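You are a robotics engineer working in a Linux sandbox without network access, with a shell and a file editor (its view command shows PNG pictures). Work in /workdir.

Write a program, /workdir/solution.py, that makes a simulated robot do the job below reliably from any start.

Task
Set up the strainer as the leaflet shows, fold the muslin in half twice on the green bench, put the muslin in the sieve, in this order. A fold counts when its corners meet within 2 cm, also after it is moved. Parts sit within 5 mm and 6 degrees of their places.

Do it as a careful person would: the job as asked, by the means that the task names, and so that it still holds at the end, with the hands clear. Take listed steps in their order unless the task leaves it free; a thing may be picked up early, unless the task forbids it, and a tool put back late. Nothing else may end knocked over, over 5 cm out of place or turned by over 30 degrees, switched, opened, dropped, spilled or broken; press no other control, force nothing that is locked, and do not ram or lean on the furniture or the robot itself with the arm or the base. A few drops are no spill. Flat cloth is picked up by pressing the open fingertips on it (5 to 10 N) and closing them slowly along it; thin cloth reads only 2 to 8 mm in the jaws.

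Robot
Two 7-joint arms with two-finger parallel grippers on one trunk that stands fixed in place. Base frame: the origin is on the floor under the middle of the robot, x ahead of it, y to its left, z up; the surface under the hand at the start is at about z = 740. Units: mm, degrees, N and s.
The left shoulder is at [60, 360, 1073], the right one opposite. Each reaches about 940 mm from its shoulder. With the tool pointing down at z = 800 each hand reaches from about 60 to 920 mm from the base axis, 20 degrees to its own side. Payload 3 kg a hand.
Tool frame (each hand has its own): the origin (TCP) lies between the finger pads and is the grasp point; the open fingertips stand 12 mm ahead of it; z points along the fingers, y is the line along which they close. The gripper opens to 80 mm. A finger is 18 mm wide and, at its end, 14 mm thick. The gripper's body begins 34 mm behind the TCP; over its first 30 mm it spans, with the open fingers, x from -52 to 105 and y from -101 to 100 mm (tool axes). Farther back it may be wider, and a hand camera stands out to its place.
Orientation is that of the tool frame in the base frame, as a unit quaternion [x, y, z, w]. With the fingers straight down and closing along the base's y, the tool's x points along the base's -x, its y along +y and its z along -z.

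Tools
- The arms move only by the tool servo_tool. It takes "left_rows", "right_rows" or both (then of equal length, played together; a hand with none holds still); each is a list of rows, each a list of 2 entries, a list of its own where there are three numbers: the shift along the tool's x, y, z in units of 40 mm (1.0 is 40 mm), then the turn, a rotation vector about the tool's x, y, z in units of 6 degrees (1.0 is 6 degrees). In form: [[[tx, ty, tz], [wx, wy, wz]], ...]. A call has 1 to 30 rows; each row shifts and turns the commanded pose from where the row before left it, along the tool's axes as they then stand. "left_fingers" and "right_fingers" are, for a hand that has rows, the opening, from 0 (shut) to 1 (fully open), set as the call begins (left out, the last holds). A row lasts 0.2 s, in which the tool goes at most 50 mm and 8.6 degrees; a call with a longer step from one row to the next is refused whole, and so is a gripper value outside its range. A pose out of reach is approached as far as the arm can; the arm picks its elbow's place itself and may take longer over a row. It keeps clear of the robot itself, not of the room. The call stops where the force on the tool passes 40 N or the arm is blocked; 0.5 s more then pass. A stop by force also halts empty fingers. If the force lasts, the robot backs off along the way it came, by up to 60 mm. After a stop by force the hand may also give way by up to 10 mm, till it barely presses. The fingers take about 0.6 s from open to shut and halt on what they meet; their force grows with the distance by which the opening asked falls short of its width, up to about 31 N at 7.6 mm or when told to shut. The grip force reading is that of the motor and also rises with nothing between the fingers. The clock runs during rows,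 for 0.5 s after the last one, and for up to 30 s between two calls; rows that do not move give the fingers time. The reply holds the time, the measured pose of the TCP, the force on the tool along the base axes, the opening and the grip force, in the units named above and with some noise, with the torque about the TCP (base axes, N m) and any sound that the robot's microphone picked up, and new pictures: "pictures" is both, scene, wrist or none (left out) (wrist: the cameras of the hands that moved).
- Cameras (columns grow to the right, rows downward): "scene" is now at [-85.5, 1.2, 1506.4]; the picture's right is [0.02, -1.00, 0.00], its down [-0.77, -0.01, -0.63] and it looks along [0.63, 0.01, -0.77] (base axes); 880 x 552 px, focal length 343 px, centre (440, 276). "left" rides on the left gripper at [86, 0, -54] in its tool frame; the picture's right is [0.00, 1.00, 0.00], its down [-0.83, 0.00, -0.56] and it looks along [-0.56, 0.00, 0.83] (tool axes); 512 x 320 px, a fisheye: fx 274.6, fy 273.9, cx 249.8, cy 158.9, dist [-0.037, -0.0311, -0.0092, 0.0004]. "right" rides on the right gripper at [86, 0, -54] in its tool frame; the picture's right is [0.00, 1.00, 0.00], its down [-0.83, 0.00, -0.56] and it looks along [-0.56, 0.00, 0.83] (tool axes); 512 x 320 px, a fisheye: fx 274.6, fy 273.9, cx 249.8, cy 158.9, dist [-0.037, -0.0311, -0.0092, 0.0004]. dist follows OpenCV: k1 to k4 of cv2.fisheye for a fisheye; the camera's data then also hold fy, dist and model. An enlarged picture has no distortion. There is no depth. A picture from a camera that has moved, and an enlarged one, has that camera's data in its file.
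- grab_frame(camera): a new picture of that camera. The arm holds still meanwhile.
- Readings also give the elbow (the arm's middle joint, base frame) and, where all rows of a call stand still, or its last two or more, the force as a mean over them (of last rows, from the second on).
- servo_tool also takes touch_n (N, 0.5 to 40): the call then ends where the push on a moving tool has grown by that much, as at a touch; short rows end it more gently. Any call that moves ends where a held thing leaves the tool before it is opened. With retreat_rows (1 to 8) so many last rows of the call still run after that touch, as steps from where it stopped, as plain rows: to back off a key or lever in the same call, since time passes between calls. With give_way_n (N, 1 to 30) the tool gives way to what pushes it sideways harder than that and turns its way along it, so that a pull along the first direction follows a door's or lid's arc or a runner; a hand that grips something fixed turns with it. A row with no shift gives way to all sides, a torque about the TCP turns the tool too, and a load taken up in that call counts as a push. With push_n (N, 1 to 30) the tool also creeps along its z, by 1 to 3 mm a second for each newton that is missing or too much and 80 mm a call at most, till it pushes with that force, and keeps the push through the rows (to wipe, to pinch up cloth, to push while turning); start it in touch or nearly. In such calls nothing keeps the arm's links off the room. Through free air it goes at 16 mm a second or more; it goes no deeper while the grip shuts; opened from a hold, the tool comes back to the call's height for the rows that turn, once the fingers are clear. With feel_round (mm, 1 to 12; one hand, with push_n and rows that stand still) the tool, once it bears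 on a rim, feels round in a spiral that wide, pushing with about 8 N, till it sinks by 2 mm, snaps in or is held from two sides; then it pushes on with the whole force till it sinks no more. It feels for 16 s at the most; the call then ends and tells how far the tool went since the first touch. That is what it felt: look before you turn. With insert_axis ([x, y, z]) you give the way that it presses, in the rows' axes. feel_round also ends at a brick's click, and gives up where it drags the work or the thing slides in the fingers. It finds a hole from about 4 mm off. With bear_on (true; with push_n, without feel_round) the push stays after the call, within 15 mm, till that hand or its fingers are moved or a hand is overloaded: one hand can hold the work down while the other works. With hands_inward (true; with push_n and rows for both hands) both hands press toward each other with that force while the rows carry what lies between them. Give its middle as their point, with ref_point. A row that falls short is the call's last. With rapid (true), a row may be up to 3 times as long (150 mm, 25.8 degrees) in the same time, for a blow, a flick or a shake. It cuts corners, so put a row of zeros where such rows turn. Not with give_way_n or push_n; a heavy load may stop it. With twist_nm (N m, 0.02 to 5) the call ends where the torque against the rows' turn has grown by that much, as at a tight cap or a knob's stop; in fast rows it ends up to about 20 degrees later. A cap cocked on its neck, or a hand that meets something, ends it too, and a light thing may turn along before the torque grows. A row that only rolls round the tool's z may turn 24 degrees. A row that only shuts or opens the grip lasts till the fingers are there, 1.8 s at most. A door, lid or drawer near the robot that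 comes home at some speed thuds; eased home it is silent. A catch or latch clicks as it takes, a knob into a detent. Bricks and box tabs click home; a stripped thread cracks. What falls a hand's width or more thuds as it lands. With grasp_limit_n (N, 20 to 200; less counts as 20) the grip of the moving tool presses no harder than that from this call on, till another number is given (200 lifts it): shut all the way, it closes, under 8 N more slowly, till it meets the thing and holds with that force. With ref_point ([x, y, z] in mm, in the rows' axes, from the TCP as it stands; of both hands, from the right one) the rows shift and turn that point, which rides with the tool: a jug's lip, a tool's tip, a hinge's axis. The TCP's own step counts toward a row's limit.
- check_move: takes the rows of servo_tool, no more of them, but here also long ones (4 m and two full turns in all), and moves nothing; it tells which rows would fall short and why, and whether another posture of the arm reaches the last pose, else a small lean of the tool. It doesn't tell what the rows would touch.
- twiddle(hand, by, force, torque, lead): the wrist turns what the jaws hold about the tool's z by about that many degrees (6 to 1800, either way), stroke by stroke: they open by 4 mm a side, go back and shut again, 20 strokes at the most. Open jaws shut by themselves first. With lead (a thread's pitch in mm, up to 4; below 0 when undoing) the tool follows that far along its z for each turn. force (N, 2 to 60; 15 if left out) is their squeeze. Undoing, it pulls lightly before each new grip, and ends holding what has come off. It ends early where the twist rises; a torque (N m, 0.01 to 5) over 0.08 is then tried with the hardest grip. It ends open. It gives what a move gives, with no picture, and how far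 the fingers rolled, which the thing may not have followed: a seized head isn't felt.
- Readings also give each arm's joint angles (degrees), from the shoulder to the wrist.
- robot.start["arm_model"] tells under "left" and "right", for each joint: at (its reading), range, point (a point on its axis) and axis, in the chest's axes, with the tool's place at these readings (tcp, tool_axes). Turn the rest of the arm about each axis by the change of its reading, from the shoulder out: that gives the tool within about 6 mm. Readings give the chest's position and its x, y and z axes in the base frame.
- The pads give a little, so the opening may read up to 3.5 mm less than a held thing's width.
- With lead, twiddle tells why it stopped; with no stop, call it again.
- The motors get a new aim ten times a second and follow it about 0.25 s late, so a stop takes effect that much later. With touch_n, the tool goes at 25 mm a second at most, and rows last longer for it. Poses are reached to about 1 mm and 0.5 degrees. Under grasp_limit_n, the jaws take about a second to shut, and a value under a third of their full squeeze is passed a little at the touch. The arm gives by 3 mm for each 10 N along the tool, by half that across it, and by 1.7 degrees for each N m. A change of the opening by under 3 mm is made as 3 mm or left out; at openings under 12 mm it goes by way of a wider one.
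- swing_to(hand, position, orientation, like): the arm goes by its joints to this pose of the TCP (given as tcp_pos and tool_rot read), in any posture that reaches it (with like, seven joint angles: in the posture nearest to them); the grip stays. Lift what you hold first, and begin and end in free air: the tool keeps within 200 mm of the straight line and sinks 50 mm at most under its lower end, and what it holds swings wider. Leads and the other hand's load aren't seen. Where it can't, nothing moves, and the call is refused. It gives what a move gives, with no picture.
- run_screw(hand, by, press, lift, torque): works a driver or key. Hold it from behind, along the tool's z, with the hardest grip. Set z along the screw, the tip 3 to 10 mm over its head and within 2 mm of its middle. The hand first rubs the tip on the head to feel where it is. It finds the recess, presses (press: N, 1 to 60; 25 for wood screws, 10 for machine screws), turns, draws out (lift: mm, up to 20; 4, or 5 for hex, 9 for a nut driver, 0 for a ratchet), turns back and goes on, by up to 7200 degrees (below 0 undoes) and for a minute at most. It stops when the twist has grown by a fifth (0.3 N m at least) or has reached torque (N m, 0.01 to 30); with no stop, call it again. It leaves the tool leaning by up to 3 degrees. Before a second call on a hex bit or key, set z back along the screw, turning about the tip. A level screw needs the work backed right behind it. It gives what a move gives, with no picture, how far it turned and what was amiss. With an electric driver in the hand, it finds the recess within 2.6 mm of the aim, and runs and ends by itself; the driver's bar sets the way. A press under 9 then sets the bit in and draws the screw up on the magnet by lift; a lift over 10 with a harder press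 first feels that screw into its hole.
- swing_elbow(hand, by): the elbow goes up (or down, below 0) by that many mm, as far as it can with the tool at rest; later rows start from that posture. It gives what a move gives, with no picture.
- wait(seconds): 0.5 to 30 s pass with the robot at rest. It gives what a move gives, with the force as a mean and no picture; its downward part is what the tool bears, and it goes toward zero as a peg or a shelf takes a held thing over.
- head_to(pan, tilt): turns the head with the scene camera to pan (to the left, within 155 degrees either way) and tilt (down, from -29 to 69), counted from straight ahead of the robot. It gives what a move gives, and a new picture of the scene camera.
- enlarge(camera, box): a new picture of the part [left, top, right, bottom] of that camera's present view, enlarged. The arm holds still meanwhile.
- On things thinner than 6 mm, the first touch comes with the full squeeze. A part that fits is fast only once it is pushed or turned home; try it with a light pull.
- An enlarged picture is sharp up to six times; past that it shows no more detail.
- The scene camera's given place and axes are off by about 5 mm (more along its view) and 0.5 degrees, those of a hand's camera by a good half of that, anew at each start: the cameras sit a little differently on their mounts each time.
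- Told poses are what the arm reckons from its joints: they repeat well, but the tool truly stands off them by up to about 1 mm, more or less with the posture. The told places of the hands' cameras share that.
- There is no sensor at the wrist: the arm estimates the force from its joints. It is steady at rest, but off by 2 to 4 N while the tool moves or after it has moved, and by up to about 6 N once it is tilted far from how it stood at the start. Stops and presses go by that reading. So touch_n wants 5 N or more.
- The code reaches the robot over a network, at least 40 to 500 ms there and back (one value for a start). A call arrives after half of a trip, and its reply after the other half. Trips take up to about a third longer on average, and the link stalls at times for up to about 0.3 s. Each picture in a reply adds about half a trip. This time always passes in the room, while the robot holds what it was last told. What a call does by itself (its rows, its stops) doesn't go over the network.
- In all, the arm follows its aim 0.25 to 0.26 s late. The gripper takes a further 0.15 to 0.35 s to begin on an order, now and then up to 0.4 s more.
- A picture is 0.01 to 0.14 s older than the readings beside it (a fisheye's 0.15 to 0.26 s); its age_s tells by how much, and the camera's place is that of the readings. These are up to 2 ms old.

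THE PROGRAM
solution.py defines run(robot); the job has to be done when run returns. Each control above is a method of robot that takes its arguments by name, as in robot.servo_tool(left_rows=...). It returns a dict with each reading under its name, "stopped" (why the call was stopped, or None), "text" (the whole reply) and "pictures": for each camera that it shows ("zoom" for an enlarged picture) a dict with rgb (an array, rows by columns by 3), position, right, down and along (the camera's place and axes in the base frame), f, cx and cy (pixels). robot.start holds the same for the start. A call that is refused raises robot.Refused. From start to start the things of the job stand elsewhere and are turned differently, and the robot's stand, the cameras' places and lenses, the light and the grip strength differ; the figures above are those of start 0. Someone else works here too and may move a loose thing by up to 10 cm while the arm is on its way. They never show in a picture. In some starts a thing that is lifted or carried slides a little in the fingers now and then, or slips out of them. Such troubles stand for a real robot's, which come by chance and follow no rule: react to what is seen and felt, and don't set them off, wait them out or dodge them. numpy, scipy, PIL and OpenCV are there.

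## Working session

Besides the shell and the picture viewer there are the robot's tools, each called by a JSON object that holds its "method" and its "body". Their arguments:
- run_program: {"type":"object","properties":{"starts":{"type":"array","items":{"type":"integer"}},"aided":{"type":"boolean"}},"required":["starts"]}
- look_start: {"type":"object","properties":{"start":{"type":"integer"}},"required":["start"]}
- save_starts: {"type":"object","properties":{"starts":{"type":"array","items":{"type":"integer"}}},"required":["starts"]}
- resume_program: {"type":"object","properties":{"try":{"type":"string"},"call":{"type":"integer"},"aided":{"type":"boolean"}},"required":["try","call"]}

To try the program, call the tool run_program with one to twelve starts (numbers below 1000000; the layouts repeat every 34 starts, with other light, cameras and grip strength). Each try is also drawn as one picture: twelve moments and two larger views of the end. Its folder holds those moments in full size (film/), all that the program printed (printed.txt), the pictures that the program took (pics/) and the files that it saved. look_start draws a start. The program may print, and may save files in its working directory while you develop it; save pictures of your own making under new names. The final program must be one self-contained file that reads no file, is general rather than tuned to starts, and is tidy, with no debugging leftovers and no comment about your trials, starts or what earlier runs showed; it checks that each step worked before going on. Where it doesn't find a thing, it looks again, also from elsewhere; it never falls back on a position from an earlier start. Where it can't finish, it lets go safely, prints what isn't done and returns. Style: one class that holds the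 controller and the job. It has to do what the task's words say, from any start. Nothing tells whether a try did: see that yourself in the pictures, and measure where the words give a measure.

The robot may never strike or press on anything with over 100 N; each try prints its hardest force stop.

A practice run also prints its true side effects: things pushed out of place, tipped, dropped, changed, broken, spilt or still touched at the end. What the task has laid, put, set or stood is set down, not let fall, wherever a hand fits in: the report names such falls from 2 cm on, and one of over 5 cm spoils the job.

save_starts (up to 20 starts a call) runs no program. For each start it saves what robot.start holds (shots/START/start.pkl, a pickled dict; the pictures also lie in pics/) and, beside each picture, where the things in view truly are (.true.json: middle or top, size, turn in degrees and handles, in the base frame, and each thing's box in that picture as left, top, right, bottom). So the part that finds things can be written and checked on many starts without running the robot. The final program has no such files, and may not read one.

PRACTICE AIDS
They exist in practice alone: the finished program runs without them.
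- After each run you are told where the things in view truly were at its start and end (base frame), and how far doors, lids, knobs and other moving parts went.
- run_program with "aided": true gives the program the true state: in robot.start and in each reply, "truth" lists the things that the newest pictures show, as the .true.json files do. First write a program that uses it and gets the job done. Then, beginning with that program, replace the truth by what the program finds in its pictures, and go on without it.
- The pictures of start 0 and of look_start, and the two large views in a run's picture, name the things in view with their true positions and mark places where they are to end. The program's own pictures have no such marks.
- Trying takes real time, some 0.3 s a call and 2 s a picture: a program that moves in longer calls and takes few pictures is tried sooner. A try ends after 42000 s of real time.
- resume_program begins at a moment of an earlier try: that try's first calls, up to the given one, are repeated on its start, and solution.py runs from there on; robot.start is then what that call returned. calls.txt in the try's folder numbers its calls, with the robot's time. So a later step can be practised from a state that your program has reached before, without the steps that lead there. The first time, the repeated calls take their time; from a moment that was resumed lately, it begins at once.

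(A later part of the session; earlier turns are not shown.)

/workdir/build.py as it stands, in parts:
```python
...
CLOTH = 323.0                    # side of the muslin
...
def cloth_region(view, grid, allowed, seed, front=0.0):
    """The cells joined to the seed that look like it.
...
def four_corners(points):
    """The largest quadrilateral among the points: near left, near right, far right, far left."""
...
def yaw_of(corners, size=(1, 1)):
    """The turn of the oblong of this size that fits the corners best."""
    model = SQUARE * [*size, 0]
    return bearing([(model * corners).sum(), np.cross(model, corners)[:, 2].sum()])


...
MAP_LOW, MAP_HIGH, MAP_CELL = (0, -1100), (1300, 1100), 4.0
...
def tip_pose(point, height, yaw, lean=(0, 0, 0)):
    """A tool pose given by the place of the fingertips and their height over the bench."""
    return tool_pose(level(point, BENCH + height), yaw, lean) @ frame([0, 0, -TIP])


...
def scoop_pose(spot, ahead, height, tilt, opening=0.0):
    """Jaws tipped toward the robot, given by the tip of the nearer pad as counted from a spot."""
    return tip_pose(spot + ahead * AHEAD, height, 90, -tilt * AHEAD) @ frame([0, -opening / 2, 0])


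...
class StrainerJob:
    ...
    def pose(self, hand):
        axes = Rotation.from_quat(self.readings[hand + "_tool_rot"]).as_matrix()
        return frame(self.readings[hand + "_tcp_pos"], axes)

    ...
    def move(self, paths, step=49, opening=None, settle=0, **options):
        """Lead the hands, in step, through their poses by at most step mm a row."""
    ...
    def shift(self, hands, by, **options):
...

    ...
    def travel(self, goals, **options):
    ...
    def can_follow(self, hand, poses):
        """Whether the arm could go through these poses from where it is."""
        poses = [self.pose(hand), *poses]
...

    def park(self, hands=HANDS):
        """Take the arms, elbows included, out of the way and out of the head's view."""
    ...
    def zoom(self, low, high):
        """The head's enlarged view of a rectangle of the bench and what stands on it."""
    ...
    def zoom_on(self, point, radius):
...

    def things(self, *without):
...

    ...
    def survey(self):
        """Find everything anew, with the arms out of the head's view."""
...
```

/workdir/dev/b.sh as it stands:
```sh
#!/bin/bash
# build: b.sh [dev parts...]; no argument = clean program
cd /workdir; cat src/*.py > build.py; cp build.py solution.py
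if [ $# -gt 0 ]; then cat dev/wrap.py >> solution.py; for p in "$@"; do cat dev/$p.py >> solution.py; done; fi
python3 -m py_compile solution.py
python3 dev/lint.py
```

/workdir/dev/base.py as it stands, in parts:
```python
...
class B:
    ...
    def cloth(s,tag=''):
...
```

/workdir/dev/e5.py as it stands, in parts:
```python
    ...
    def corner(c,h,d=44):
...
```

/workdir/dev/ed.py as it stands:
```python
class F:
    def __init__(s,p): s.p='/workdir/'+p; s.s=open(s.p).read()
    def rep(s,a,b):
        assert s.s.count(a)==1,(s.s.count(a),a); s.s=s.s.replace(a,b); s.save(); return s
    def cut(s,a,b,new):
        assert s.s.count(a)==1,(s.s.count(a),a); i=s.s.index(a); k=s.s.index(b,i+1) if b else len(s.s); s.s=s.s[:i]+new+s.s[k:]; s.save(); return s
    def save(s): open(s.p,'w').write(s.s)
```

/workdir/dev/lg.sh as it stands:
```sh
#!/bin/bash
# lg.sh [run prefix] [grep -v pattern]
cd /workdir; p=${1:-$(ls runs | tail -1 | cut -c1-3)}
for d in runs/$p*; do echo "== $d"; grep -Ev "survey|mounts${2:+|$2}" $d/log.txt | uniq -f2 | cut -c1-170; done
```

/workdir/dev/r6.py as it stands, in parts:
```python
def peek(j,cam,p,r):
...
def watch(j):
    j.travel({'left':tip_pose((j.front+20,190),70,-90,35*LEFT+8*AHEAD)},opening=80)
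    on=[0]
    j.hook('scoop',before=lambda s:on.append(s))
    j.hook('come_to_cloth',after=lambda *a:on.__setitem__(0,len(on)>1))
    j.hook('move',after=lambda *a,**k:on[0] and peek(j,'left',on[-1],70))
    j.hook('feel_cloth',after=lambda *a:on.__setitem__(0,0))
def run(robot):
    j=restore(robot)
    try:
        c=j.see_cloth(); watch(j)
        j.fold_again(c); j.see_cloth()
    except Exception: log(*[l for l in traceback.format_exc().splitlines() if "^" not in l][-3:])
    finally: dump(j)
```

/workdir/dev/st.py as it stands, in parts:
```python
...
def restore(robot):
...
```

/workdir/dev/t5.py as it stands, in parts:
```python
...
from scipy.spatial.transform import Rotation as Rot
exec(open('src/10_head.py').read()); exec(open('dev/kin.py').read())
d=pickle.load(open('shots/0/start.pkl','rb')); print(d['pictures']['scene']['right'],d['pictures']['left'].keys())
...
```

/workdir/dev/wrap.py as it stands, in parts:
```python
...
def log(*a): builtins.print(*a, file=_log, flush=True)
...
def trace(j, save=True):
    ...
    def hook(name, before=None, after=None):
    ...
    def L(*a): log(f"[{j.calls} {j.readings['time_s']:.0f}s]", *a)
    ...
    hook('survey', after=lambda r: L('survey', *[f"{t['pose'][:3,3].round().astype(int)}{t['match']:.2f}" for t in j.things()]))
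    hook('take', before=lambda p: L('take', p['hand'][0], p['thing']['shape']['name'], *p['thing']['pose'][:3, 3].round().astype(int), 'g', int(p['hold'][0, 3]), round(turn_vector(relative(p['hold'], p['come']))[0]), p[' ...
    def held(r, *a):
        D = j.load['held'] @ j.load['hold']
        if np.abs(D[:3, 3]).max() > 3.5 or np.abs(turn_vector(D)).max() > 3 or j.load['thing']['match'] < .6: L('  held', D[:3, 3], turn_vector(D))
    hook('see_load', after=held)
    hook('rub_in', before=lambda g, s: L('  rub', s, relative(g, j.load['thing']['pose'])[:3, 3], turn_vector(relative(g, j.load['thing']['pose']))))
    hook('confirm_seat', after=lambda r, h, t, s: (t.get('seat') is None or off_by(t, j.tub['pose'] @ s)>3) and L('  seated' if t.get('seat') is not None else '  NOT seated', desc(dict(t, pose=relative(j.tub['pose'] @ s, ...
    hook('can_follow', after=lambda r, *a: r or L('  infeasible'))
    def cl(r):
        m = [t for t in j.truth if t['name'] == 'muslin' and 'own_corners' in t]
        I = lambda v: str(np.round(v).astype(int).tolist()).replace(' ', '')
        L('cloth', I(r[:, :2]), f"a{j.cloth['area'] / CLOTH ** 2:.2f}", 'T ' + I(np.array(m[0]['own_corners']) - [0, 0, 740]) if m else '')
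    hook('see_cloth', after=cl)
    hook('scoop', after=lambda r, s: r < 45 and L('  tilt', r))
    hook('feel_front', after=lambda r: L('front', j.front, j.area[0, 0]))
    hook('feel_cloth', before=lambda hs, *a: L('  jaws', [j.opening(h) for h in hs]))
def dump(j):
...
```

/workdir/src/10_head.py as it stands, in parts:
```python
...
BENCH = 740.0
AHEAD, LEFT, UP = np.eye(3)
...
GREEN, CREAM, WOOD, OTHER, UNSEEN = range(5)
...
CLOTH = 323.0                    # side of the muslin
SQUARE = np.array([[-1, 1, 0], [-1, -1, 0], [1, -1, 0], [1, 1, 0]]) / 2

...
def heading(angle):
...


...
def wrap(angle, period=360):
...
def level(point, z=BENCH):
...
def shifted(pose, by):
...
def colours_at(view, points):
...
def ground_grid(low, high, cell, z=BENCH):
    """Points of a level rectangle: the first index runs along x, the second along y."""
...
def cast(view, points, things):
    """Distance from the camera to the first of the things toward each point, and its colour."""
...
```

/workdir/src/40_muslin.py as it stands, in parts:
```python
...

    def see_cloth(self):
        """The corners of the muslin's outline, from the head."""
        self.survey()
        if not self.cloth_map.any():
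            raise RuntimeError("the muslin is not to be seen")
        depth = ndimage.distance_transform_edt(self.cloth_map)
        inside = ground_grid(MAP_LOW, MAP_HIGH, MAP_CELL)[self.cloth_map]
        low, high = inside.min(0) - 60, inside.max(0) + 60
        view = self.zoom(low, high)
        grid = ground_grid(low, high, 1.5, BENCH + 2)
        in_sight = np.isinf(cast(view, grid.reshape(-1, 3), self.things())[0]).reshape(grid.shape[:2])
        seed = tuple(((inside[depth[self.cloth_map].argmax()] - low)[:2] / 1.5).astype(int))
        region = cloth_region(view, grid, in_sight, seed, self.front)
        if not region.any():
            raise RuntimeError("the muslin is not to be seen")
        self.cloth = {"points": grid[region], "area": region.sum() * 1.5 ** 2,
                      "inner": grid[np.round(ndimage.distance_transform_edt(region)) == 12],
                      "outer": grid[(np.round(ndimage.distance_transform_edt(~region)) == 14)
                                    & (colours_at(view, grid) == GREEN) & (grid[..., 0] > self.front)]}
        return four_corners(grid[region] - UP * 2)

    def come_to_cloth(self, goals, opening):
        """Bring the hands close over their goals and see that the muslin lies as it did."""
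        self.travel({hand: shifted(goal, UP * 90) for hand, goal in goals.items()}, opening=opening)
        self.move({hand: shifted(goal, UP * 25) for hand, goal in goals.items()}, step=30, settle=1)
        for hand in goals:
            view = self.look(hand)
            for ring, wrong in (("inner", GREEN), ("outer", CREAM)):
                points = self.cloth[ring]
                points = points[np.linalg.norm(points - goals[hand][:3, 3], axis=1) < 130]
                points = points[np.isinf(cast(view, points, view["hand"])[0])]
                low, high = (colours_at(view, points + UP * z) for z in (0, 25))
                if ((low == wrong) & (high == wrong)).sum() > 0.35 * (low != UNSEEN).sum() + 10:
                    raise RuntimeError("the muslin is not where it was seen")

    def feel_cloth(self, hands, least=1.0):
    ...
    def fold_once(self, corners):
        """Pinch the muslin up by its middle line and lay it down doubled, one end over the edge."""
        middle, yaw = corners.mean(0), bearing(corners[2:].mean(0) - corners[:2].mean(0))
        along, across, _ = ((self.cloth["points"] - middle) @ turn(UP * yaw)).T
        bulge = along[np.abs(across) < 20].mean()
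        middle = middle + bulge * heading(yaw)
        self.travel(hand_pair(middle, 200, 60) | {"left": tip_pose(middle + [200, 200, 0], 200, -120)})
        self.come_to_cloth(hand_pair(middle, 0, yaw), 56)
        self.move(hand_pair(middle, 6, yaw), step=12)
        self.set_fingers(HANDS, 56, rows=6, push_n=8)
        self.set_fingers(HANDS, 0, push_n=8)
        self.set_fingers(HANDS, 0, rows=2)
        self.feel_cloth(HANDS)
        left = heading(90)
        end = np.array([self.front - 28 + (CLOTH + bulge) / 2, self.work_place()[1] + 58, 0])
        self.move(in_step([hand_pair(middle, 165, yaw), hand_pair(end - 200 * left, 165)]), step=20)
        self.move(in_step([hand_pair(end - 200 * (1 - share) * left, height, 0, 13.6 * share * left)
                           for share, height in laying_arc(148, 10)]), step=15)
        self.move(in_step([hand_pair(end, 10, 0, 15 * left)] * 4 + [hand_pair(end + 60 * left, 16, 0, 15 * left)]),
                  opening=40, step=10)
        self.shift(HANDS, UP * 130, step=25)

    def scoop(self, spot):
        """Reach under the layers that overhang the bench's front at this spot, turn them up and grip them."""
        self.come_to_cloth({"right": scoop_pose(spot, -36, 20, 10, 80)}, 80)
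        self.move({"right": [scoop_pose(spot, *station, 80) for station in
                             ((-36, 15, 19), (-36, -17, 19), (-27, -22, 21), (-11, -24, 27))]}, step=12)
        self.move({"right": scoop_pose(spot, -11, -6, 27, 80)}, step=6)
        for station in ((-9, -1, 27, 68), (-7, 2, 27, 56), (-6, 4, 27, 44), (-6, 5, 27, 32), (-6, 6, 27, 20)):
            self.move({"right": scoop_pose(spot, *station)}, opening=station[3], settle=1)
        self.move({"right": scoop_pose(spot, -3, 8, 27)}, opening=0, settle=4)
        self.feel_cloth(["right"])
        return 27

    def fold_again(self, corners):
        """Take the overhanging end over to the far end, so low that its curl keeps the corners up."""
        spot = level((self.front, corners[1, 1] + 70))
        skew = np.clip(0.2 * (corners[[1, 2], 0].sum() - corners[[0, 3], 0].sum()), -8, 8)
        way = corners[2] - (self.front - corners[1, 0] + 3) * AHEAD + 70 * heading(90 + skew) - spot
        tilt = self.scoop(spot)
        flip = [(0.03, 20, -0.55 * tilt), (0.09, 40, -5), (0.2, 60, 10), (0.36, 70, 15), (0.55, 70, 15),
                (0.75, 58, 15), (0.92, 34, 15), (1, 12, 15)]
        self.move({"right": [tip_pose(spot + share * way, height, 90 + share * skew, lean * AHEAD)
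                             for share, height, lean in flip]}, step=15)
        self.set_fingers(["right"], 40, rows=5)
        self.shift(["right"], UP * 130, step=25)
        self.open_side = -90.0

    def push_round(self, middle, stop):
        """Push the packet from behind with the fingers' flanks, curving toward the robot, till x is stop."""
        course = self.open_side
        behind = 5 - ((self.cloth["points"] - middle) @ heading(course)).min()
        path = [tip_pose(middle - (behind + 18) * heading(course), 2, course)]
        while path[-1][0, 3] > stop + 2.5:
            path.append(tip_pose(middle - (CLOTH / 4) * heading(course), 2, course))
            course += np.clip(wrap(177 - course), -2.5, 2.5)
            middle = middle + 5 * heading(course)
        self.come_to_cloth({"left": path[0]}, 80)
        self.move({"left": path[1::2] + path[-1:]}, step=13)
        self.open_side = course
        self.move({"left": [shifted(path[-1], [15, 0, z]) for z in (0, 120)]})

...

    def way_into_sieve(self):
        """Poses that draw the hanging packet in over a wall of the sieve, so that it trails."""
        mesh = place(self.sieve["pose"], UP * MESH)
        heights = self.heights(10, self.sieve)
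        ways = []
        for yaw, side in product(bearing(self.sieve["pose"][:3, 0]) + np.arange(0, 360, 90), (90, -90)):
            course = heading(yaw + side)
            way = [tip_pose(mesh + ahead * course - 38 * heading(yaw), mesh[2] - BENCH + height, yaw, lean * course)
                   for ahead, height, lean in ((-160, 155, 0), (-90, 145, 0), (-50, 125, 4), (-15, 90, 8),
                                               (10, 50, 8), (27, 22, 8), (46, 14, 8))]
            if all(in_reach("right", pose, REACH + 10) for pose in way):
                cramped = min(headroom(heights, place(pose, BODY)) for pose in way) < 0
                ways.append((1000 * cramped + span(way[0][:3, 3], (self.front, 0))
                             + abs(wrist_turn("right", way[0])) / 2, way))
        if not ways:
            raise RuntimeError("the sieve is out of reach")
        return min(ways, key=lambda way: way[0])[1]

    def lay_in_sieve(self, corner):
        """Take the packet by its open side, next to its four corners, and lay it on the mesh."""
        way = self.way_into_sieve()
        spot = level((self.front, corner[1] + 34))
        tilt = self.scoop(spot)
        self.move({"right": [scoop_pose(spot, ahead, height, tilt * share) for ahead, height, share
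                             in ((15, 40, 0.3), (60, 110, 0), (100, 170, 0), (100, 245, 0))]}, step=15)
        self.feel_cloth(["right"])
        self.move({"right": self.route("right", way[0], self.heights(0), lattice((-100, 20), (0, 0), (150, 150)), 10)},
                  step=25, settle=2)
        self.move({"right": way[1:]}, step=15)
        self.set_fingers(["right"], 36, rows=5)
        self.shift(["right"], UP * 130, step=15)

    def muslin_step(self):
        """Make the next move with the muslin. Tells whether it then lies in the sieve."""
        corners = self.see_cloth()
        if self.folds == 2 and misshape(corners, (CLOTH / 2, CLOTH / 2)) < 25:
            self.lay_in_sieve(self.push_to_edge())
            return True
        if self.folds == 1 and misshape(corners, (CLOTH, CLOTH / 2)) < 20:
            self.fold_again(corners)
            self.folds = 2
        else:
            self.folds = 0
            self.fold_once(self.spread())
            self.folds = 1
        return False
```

```bash
cd /workdir && dev/lg.sh; FLIP=1 python3 dev/sheet.py "" 4 400 237-256
```

```text
== runs/057_start144
[3 369s] cloth [[244,74],[231,-80],[546,-84],[564,76]] a0.49 T [[234,-77,-21],[233,-80,-10],[552,-82,2],[547,-77,1]]
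[23 402s]   jaws [2.9]
[23 402s]   tilt 27
[30 423s] cloth [[421,81],[403,-76],[554,-86],[580,56]] a0.24 T [[540,-72,23],[559,-84,1],[538,-83,2],[533,-76,1]]
/workdir/runs/057_start144 8
```

View /workdir/view/a.png

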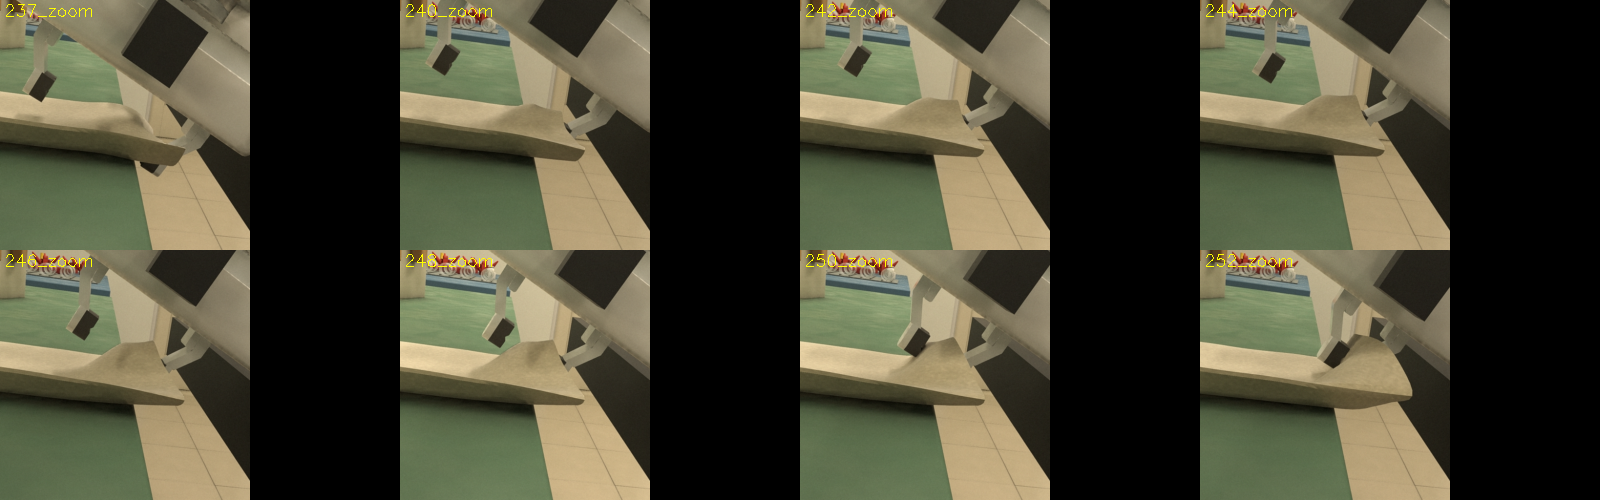

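```bash
cd /workdir && python3 - <<'E'
exec(open('/workdir/dev/ed.py').read())
F('src/40_muslin.py').cut("    def scoop(self, spot):","    def fold_again",'''    def scoop(self, spot):
        """Reach under the layers that overhang the bench at this spot and grip them; gives the hand's tilt.

        The flatter the pad, the better it lifts them, but the robot's own plate leaves little room.
        """
        self.come_to_cloth({"right": scoop_pose(spot, -32, 20, 10, 80)}, 80)
        for tilt in range(45, 20, -3):
            under = [scoop_pose(spot, ahead, height, tilt - less, 80) for ahead, height, less
                     in ((-32, 20, 7), (-32, -17, 7), (-20, -24, 3), (-5, -28, 0))]
            shut = scoop_pose(spot, -2, 7, tilt)
            if self.can_follow("right", under + [scoop_pose(spot, -4, 3, tilt, 80), shut]):
                break
        else:
            raise RuntimeError("there is no room for the hand before the bench")
        self.move({"right": under}, step=12)
        self.move({"right": scoop_pose(spot, -4, 0, tilt, 80)}, step=6)
        for opening in (68, 56, 44, 32, 20):
            self.move({"right": scoop_pose(spot, -4, 5 - opening / 16, tilt, opening)}, opening=opening, settle=1)
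        self.move({"right": shut}, opening=0, settle=4)
        self.feel_cloth(["right"])
        return tilt

''').rep("self.front - 28 + (CLOTH + bulge) / 2","self.front - 22 + (CLOTH + bulge) / 2")
F('dev/r6.py').rep("c=j.see_cloth(); watch(j)","j.fold_once(j.see_cloth()); c=j.see_cloth(); watch(j)")
E
dev/b.sh st r6
```

```text
(no output)
```

{"method": "resume_program", "body": {"try": "051_start144", "call": 172, "aided": true}}

```text
start 144: the program ran to its end; ended at 425 s after 57 calls; force stops 0; side effects: none; picture: runs/058_start144/film.png
truly, at the start (base frame, mm): straining tub middle [562.0, -428.0, 777.0], turned 161.0 degrees; wooden bearer middle [338.0, 210.0, 759.0], turned -85.0 degrees; wooden bearer middle [321.0, -109.0, 759.0], turned -78.0 degrees; wooden bearer middle [312.0, -434.0, 759.0], turned -88.0 degrees; sieve middle [558.0, 233.0, 758.0], turned 116.0 degrees; muslin middle [573.0, -99.0, 740.0], its own corners [[391.0, 51.0, 741.0], [423.0, -270.0, 741.0], [745.0, -245.0, 741.0], [713.0, 77.0, 741.0]], 100% lying open; green bench top [620.0, -100.0, 740.0], turned -90.0 degrees; sieve top [558.0, 233.0, 744.0], turned 116.0 degrees; leaflet middle [853.0, -67.0, 873.0], turned -92.0 degrees
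truly, at the end (base frame, mm): straining tub middle [562.0, -427.0, 777.0], turned 161.0 degrees; wooden bearer middle [563.0, -427.0, 814.0], turned 161.0 degrees; wooden bearer middle [538.0, -499.0, 814.0], turned 161.0 degrees; wooden bearer middle [587.0, -357.0, 814.0], turned -18.0 degrees; sieve middle [564.0, -429.0, 841.0], turned -19.0 degrees; muslin middle [490.0, 2.0, 745.0], its own corners [[558.0, -81.0, 743.0], [561.0, -78.0, 743.0], [563.0, -81.0, 742.0], [558.0, -73.0, 741.0]], 27% lying open; green bench top [620.0, -100.0, 740.0], turned -90.0 degrees; sieve top [564.0, -429.0, 827.0], turned 161.0 degrees
```

```bash
cd /workdir && dev/lg.sh; cat > dev/last.py <<'E'
"""last.py cols width n [skip]: the last n zooms of the last run, leaving out the very last skip"""
import cv2,numpy as np,glob,sys,os
run=sorted(glob.glob('/workdir/runs/'+os.environ.get('R','')+'*'))[-1]; cols,W,n=map(int,sys.argv[1:4]); skip=int(sys.argv[4]) if len(sys.argv)>4 else 0
fs=sorted(glob.glob(run+'/pics/*zoom.png'),key=lambda f:int(os.path.basename(f).split('_')[0])); fs=fs[len(fs)-n-skip:len(fs)-skip]; H=int(W*float(os.environ.get('AR',.8))); ims=[]
for f in fs:
    im=cv2.imread(f)
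    if im.shape[0]==im.shape[1]: im=im[::-1,::-1].copy()
    k=max(W/im.shape[1],H/im.shape[0]); im=cv2.resize(im,None,fx=k*1.001,fy=k*1.001,interpolation=cv2.INTER_AREA); a,b=(im.shape[0]-H)//2,(im.shape[1]-W)//2
    o=im[a:a+H,b:b+W].copy(); cv2.putText(o,os.path.basename(f)[:-4],(4,16),0,.55,(0,255,255),1); ims.append(o)
while len(ims)%cols: ims.append(np.zeros_like(ims[0]))
cv2.imwrite('/workdir/view/a.png',np.vstack([np.hstack(ims[i:i+cols]) for i in range(0,len(ims),cols)]))
E
python3 dev/last.py 5 300 10
```

```text
== runs/058_start144
[4 322s] cloth [[274,156],[308,-160],[626,-134],[592,184]] a0.98 T [[275,163,1],[305,-160,1],[627,-136,1],[597,186,1]]
[13 341s]   jaws [2.1, 2.1]
[22 367s] cloth [[254,74],[242,-82],[558,-79],[574,80]] a0.49 T [[237,-78,-8],[241,-81,-3],[563,-78,2],[558,-71,1]]
[27 382s]   infeasible
[50 402s]   jaws [2.0]
[50 402s]   tilt 24
[57 424s] cloth [[432,82],[406,-72],[560,-82],[587,74]] a0.24 T [[558,-81,3],[561,-78,3],[563,-81,2],[558,-73,1]]
```

View /workdir/view/a.png

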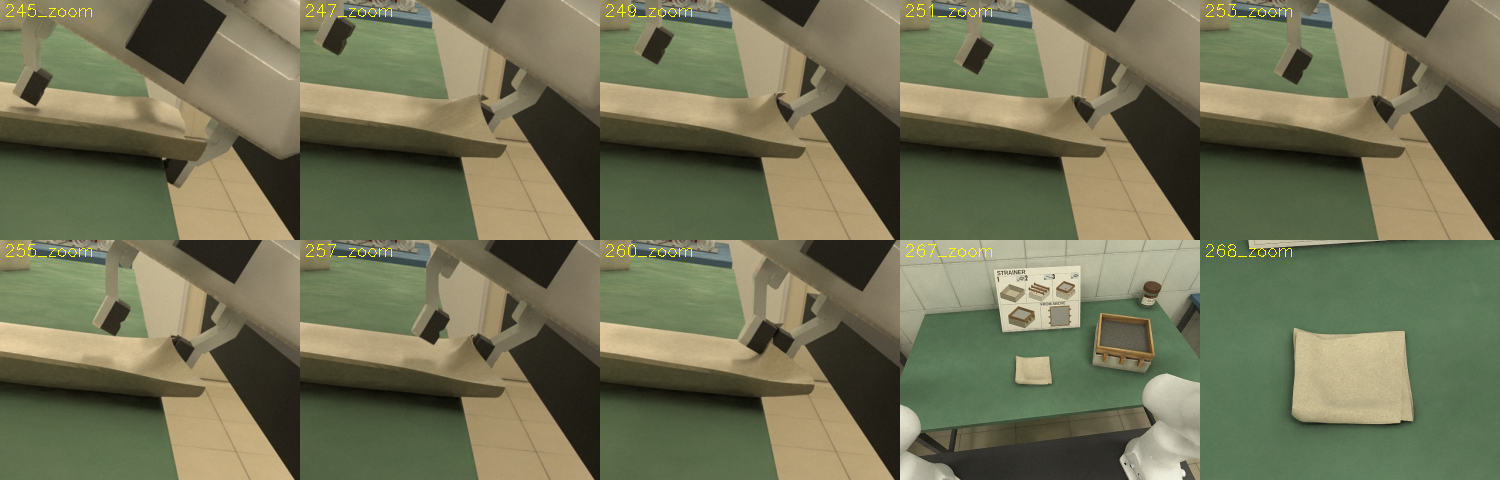

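```bash
cd /workdir && python3 - <<'E'
exec(open('/workdir/dev/ed.py').read())
f=F('src/40_muslin.py')
f.cut("    def see_cloth(self):","    def come_to_cloth",'''    def trace_cloth(self, low, high, inside):
        """Map the muslin within a rectangle from the head, given a point of it; gives its corners."""
        view = self.zoom(low, high)
        grid = ground_grid(low, high, 1.5, BENCH + 2)
        in_sight = np.isinf(cast(view, grid.reshape(-1, 3), self.things())[0]).reshape(grid.shape[:2])
        region = cloth_region(view, grid, in_sight, tuple(((inside - low)[:2] / 1.5).astype(int)), self.front)
        if not region.any():
            raise RuntimeError("the muslin is not to be seen")
        self.cloth = {"points": grid[region], "area": region.sum() * 1.5 ** 2,
                      "inner": grid[np.round(ndimage.distance_transform_edt(region)) == 12],
                      "outer": grid[(np.round(ndimage.distance_transform_edt(~region)) == 14)
                                    & (colours_at(view, grid) == GREEN) & (grid[..., 0] > self.front)]}
        return four_corners(grid[region] - UP * 2)

    def see_cloth(self):
        self.survey()
        if not self.cloth_map.any():
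            raise RuntimeError("the muslin is not to be seen")
        points = ground_grid(MAP_LOW, MAP_HIGH, MAP_CELL)[self.cloth_map]
        depth = ndimage.distance_transform_edt(self.cloth_map)[self.cloth_map]
        return self.trace_cloth(points.min(0) - 60, points.max(0) + 60, points[depth.argmax()])

    def overhang(self, y):
        points = self.cloth["points"]
        return self.front - points[np.abs(points[:, 1] - y) < 9, 0].min(initial=np.inf)

''')
f.cut("    def push_round(self","    def way_into_sieve",'''    def push_round(self, middle):
        """Push the packet from behind with the fingers' flanks, curving toward the robot, till it overhangs."""
        course = self.open_side
        behind = 5 - ((self.cloth["points"] - middle) @ heading(course)).min()
        path = [tip_pose(middle - (behind + 18) * heading(course), 2, course)]
        while path[-1][0, 3] > self.front + CLOTH / 2 - 12:
            path.append(tip_pose(middle - (CLOTH / 4) * heading(course), 2, course))
            course += np.clip(wrap(177 - course), -2.5, 2.5)
            middle = middle + 5 * heading(course)
        self.come_to_cloth({"left": path[0]}, 80)
        self.move({"left": path[1::2] + path[-1:]}, step=13)
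        self.open_side = course
        inside = level((self.front + 40, middle[1]))
        for _ in range(4):
            corners = self.trace_cloth(inside - [100, 130, 0], inside + [20, 130, 0], inside)
            missing = 21 - self.overhang(corners[1, 1] + CORNER_GRIP)
            if missing < 2:
                break
            self.shift(["left"], -AHEAD * min(missing, 12), step=4)
        self.move({"left": [shifted(self.pose("left"), [15, 0, z]) for z in (0, 120)]})

    def push_to_edge(self, corners):
        """Bring the packet's open side over the bench's front; gives the spot at which to take it."""
        for _ in range(4):
            self.open_side += wrap(yaw_of(corners) - self.open_side, 90)
            spot = level((self.front, corners[1, 1] + CORNER_GRIP))
            if abs(wrap(180 - self.open_side)) < 20 and self.overhang(spot[1]) > 15:
                return spot
            self.push_round(corners.mean(0))
            corners = self.see_cloth()
        raise RuntimeError("the folded muslin does not come to the bench's edge")

''')
f.rep("def lay_in_sieve(self, corner):","def lay_in_sieve(self, spot):").rep("        spot = level((self.front, corner[1] + 34))\n","").rep("self.push_to_edge())","self.push_to_edge(corners))")
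f.rep("""            self.move({"right": scoop_pose(spot, -4, 5 - opening / 16, tilt, opening)}, opening=opening, settle=1)""",
"""            self.move({"right": [self.pose("right"), scoop_pose(spot, -4, 4 - opening / 20, tilt, opening)]},
                      opening=opening)""")
F('src/10_head.py').rep("SQUARE =","CORNER_GRIP = 34.0               # from the folded muslin's corners to where it is carried\nSQUARE =")
F('dev/r6.py').rep("j.fold_once(j.see_cloth()); c=j.see_cloth(); watch(j)","j.open_side=-90; s=j.push_to_edge(j.see_cloth()); watch(j)").rep("j.fold_again(c); j.see_cloth()","j.lay_in_sieve(s); j.park(); j.zoom_on(j.sieve['pose'][:3,3],160)")
F('dev/wrap.py').rep("    hook('feel_front'","    hook('overhang', after=lambda r, y: L('  overhang', round(r)))\n    hook('feel_front'").rep("hook('can_follow', after=lambda r, *a: r or L('  infeasible'))","pass")
E
dev/b.sh st r6; tail -3 runs/058_start144/calls.txt | cut -c1-150
```

```text
227 423.6 s swing_to
228 423.9 s enlarge
229 424.6 s enlarge
```

{"method": "resume_program", "body": {"try": "058_start144", "call": 229, "aided": true}}

```text
start 144: the program ran to its end; ended at 510 s after 49 calls; force stops 0; side effects: none; picture: runs/059_start144/film.png
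truly, at the start (base frame, mm): straining tub middle [562.0, -428.0, 777.0], turned 161.0 degrees; wooden bearer middle [338.0, 210.0, 759.0], turned -85.0 degrees; wooden bearer middle [321.0, -109.0, 759.0], turned -78.0 degrees; wooden bearer middle [312.0, -434.0, 759.0], turned -88.0 degrees; sieve middle [558.0, 233.0, 758.0], turned 116.0 degrees; muslin middle [573.0, -99.0, 740.0], its own corners [[391.0, 51.0, 741.0], [423.0, -270.0, 741.0], [745.0, -245.0, 741.0], [713.0, 77.0, 741.0]], 100% lying open; green bench top [620.0, -100.0, 740.0], turned -90.0 degrees; sieve top [558.0, 233.0, 744.0], turned 116.0 degrees; leaflet middle [853.0, -67.0, 873.0], turned -92.0 degrees
truly, at the end (base frame, mm): straining tub middle [562.0, -427.0, 777.0], turned 161.0 degrees; wooden bearer middle [563.0, -427.0, 814.0], turned 161.0 degrees; wooden bearer middle [538.0, -499.0, 814.0], turned 161.0 degrees; wooden bearer middle [587.0, -357.0, 814.0], turned -18.0 degrees; sieve middle [564.0, -429.0, 841.0], turned -19.0 degrees; muslin middle [566.0, -389.0, 840.0], its own corners [[483.0, -493.0, 830.0], [481.0, -476.0, 830.0], [474.0, -464.0, 835.0], [531.0, -275.0, 803.0]], 27% lying open; green bench top [620.0, -100.0, 740.0], turned -90.0 degrees; sieve top [564.0, -429.0, 827.0], turned 161.0 degrees
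```

```bash
cd /workdir && dev/lg.sh; python3 dev/last.py 5 300 15
```

```text
== runs/059_start144
[3 424s] cloth [[432,82],[406,-72],[560,-82],[587,74]] a0.24 T [[558,-81,3],[561,-78,3],[563,-81,2],[558,-73,1]]
[8 440s]   overhang 8
[10 442s]   overhang 20
[14 450s] cloth [[238,-16],[246,-173],[405,-176],[404,-20]] a0.26 T [[241,-167,3],[244,-169,2],[242,-172,1],[249,-166,0]]
[14 450s]   overhang 20
[42 484s]   jaws [2.5]
[42 484s]   tilt 24
[43 490s]   jaws [2.5]
```

View /workdir/view/a.png

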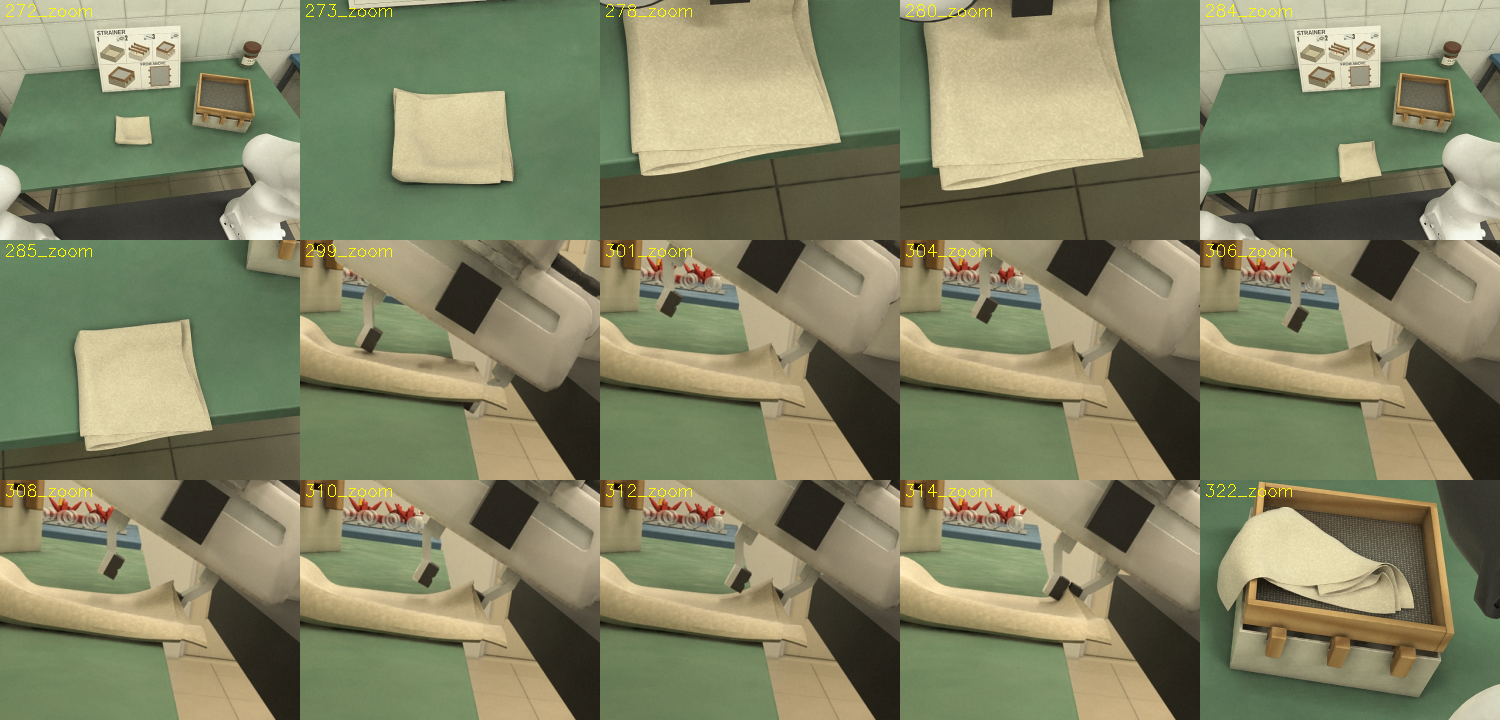

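```bash
cd /workdir && python3 - <<'E'
exec(open('/workdir/dev/ed.py').read())
f=F('src/40_muslin.py')
f.rep("shut = scoop_pose(spot, -2, 7, tilt)","shut = scoop_pose(spot, -2, 2, tilt)").rep("scoop_pose(spot, -4, 3, tilt, 80), shut]","scoop_pose(spot, -3, -3, tilt, 80), shut]")
f.rep("scoop_pose(spot, -4, 0, tilt, 80)}","scoop_pose(spot, -3, -6, tilt, 80)}").rep("scoop_pose(spot, -4, 4 - opening / 20, tilt, opening)","scoop_pose(spot, -3, 3 - opening / 9, tilt, opening)")
E
dev/b.sh st r6; grep -n -m20 "" runs/059_start144/calls.txt | tail -1;  sed -n 240,246p runs/059_start144/calls.txt
```

```text
20:20 40.1 s servo_tool
240 444.5 s servo_tool
241 450.2 s servo_tool
242 450.5 s enlarge
243 451.2 s enlarge
244 456.6 s servo_tool
245 462.6 s servo_tool
246 464.6 s servo_tool
```

{"method": "resume_program", "body": {"try": "058_start144", "call": 229, "aided": true}}

```text
start 144: the program ran to its end; ended at 515 s after 50 calls; force stops 0; side effects: none; picture: runs/060_start144/film.png
truly, at the start (base frame, mm): straining tub middle [562.0, -428.0, 777.0], turned 161.0 degrees; wooden bearer middle [338.0, 210.0, 759.0], turned -85.0 degrees; wooden bearer middle [321.0, -109.0, 759.0], turned -78.0 degrees; wooden bearer middle [312.0, -434.0, 759.0], turned -88.0 degrees; sieve middle [558.0, 233.0, 758.0], turned 116.0 degrees; muslin middle [573.0, -99.0, 740.0], its own corners [[391.0, 51.0, 741.0], [423.0, -270.0, 741.0], [745.0, -245.0, 741.0], [713.0, 77.0, 741.0]], 100% lying open; green bench top [620.0, -100.0, 740.0], turned -90.0 degrees; sieve top [558.0, 233.0, 744.0], turned 116.0 degrees; leaflet middle [853.0, -67.0, 873.0], turned -92.0 degrees
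truly, at the end (base frame, mm): straining tub middle [562.0, -427.0, 777.0], turned 161.0 degrees; wooden bearer middle [563.0, -427.0, 814.0], turned 161.0 degrees; wooden bearer middle [538.0, -499.0, 814.0], turned 161.0 degrees; wooden bearer middle [587.0, -357.0, 814.0], turned -18.0 degrees; sieve middle [564.0, -429.0, 841.0], turned -19.0 degrees; muslin middle [563.0, -384.0, 839.0], its own corners [[485.0, -480.0, 828.0], [477.0, -469.0, 834.0], [471.0, -462.0, 834.0], [530.0, -271.0, 797.0]], 27% lying open; green bench top [620.0, -100.0, 740.0], turned -90.0 degrees; sieve top [564.0, -429.0, 827.0], turned 161.0 degrees
```

```bash
cd /workdir && dev/lg.sh; python3 dev/last.py 5 300 10
```

```text
== runs/060_start144
[3 424s] cloth [[432,82],[406,-72],[560,-82],[586,74]] a0.24 T [[558,-81,3],[561,-78,3],[563,-81,2],[558,-73,1]]
[8 440s]   overhang 9
[10 442s]   overhang 21
[14 450s] cloth [[237,-17],[244,-173],[404,-176],[404,-22]] a0.26 T [[240,-167,3],[243,-170,2],[241,-172,1],[248,-167,0]]
[14 450s]   overhang 21
[42 484s]   jaws [2.6]
[42 484s]   tilt 24
[43 489s]   jaws [2.6]
```

View /workdir/view/a.png

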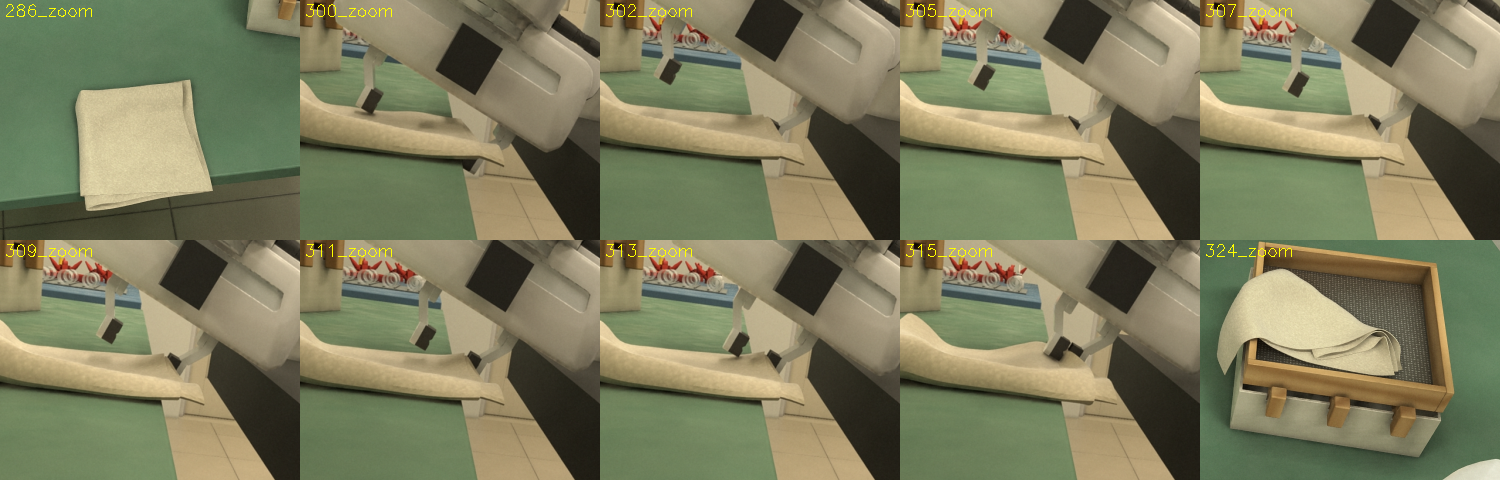

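```bash
cd /workdir && python3 - <<'E'
exec(open('/workdir/dev/ed.py').read())
f=F('src/40_muslin.py')
f.rep("shut = scoop_pose(spot, -2, 2, tilt)","shut = scoop_pose(spot, -1, 6, tilt)").rep("scoop_pose(spot, -3, -3, tilt, 80), shut]","scoop_pose(spot, -3, 0, tilt, 80), shut]")
f.rep("scoop_pose(spot, -3, -6, tilt, 80)}","scoop_pose(spot, -3, 0, tilt, 80)}").rep("scoop_pose(spot, -3, 3 - opening / 9, tilt, opening)","scoop_pose(spot, -2, 4 - opening / 20, tilt, opening)").rep("missing = 21 -","missing = 27 -")
F('dev/r6.py').rep("peek(j,'left',on[-1],70)","peek(j,'right',on[-1]+[-5,-10,0],60)").rep("    j.travel({'left'","    #j.travel({'left'")
F('dev/last.py').rep("im=im[::-1,::-1].copy()","im=im[::-1,::-1].copy()")
E
dev/b.sh st r6
```

```text
(no output)
```

{"method": "resume_program", "body": {"try": "058_start144", "call": 229, "aided": true}}

```text
start 144: the program ran to its end; ended at 513 s after 51 calls; force stops 0; side effects: none; picture: runs/061_start144/film.png
truly, at the start (base frame, mm): straining tub middle [562.0, -428.0, 777.0], turned 161.0 degrees; wooden bearer middle [338.0, 210.0, 759.0], turned -85.0 degrees; wooden bearer middle [321.0, -109.0, 759.0], turned -78.0 degrees; wooden bearer middle [312.0, -434.0, 759.0], turned -88.0 degrees; sieve middle [558.0, 233.0, 758.0], turned 116.0 degrees; muslin middle [573.0, -99.0, 740.0], its own corners [[391.0, 51.0, 741.0], [423.0, -270.0, 741.0], [745.0, -245.0, 741.0], [713.0, 77.0, 741.0]], 100% lying open; green bench top [620.0, -100.0, 740.0], turned -90.0 degrees; sieve top [558.0, 233.0, 744.0], turned 116.0 degrees; leaflet middle [853.0, -67.0, 873.0], turned -92.0 degrees
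truly, at the end (base frame, mm): straining tub middle [562.0, -427.0, 777.0], turned 161.0 degrees; wooden bearer middle [563.0, -427.0, 814.0], turned 161.0 degrees; wooden bearer middle [538.0, -499.0, 814.0], turned 161.0 degrees; wooden bearer middle [587.0, -357.0, 814.0], turned -18.0 degrees; sieve middle [564.0, -429.0, 841.0], turned -19.0 degrees; muslin middle [552.0, -415.0, 837.0], its own corners [[469.0, -491.0, 828.0], [473.0, -485.0, 831.0], [469.0, -485.0, 835.0], [487.0, -475.0, 840.0]], 22% lying open; green bench top [620.0, -100.0, 740.0], turned -90.0 degrees; sieve top [564.0, -429.0, 827.0], turned 161.0 degrees
```

```bash
cd /workdir && dev/lg.sh; python3 dev/last.py 5 320 10
```

```text
== runs/061_start144
[3 424s] cloth [[432,82],[406,-72],[560,-82],[586,74]] a0.24 T [[558,-81,3],[561,-78,3],[563,-81,2],[558,-73,1]]
[8 440s]   overhang 9
[10 442s]   overhang 21
[12 444s]   overhang 30
[16 452s] cloth [[231,-17],[236,-172],[396,-178],[398,-23]] a0.26 T [[234,-167,-3],[237,-170,-3],[235,-172,-5],[242,-167,-4]]
[16 452s]   overhang 29
[43 482s]   jaws [2.9]
[43 482s]   tilt 24
[44 487s]   jaws [2.9]
```

View /workdir/view/a.png

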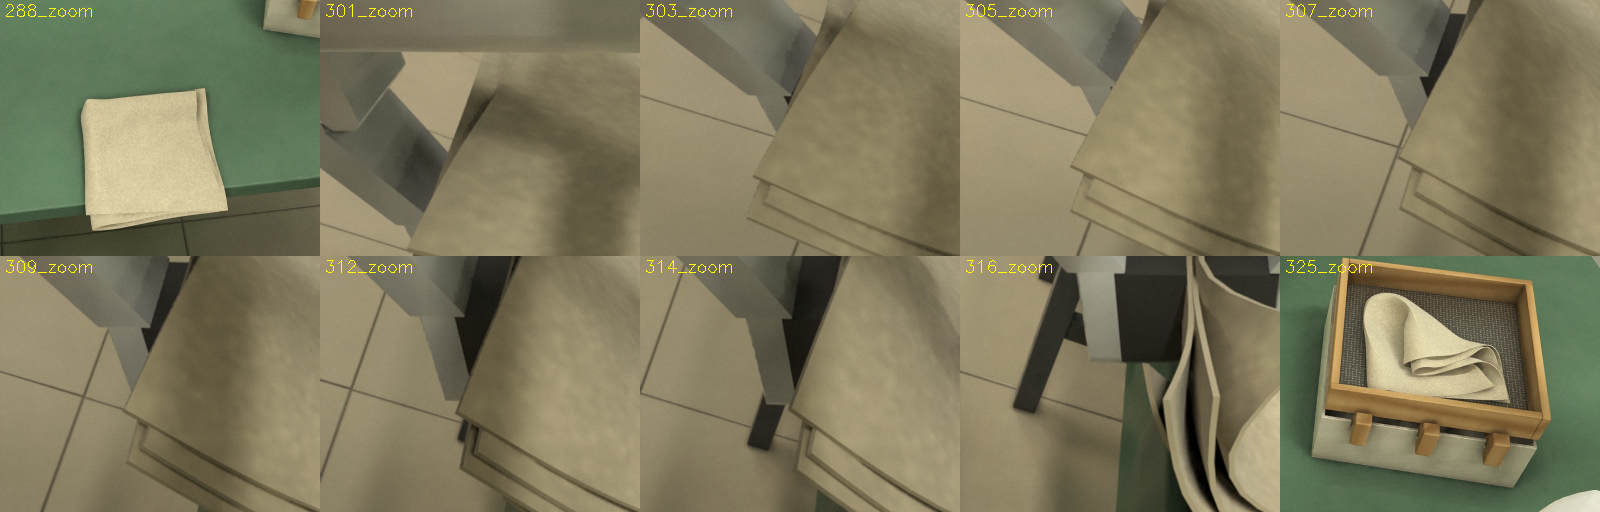

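```bash
cd /workdir && sed -n 268,274p runs/061_start144/calls.txt; python3 - <<'E'
s=open('/workdir/dev/r6.py').read()
open('/workdir/dev/pk.py','w').write(s[:s.index('def run')])
E
cat > dev/r7.py <<'E'
def run(robot):
    j=restore(robot)
    try:
        spot=level((j.front,j.pose('right')[1,3]))
        j.L(j.opening('right'))
        j.travel({'left':tip_pose((j.front+230,130),160,-120,45*heading(60))},opening=80)
        d=heading(35)
        j.move({'right':[tip_pose(spot+a*d,h,90+35*s,-24*t*AHEAD+35*s*heading(90+35*s)) for a,h,s,t in ((15,40,.3,.3),(60,110,.7,0),(100,180,1,0),(110,245,1,0))]},step=15)
        p=spot+110*d
        for roll,tilt in ((35,0),(45,0),(35,-30),(35,20),(20,0),(0,0)):
            j.move({'right':tip_pose(p,245,125,roll*heading(125)+tilt*d)},settle=4)
            peek(j,'left',p+UP*150,150); j.zoom_on(p+[100,-20,0],130)
    except Exception: log(*[l for l in traceback.format_exc().splitlines() if "^" not in l][-3:])
    finally: dump(j)
E
dev/b.sh st pk r7
```

```text
268 477.6 s enlarge
269 479.3 s servo_tool
270 479.6 s enlarge
271 481.6 s servo_tool
272 481.9 s enlarge
273 486.9 s servo_tool
274 491.7 s servo_tool
```

{"method": "resume_program", "body": {"try": "061_start144", "call": 272}}

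```text
start 144: the program ran to its end; ended at 512 s after 21 calls; force stops 0; side effects: muslin is still touched; picture: runs/062_start144/film.png
truly, at the start (base frame, mm): straining tub middle [562.0, -428.0, 777.0], turned 161.0 degrees; wooden bearer middle [338.0, 210.0, 759.0], turned -85.0 degrees; wooden bearer middle [321.0, -109.0, 759.0], turned -78.0 degrees; wooden bearer middle [312.0, -434.0, 759.0], turned -88.0 degrees; sieve middle [558.0, 233.0, 758.0], turned 116.0 degrees; muslin middle [573.0, -99.0, 740.0], its own corners [[391.0, 51.0, 741.0], [423.0, -270.0, 741.0], [745.0, -245.0, 741.0], [713.0, 77.0, 741.0]], 100% lying open; green bench top [620.0, -100.0, 740.0], turned -90.0 degrees; sieve top [558.0, 233.0, 744.0], turned 116.0 degrees; leaflet middle [853.0, -67.0, 873.0], turned -92.0 degrees
truly, at the end (base frame, mm): straining tub middle [562.0, -427.0, 777.0], turned 161.0 degrees; wooden bearer middle [563.0, -427.0, 814.0], turned 161.0 degrees; wooden bearer middle [538.0, -499.0, 814.0], turned 161.0 degrees; wooden bearer middle [587.0, -357.0, 814.0], turned -18.0 degrees; sieve middle [564.0, -429.0, 841.0], turned -19.0 degrees; muslin middle [332.0, -61.0, 918.0], its own corners [[375.0, -95.0, 1006.0], [375.0, -101.0, 1000.0], [368.0, -108.0, 1001.0], [364.0, -102.0, 995.0]], 12% lying open; green bench top [620.0, -100.0, 740.0], turned -90.0 degrees; sieve top [564.0, -429.0, 827.0], turned 161.0 degrees; leaflet middle [853.0, -67.0, 873.0], turned -92.0 degrees
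```

```bash
cd /workdir && dev/lg.sh; AR=1 python3 dev/last.py 6 260 12
```

```text
== runs/062_start144
[1 482s] 2.9
```

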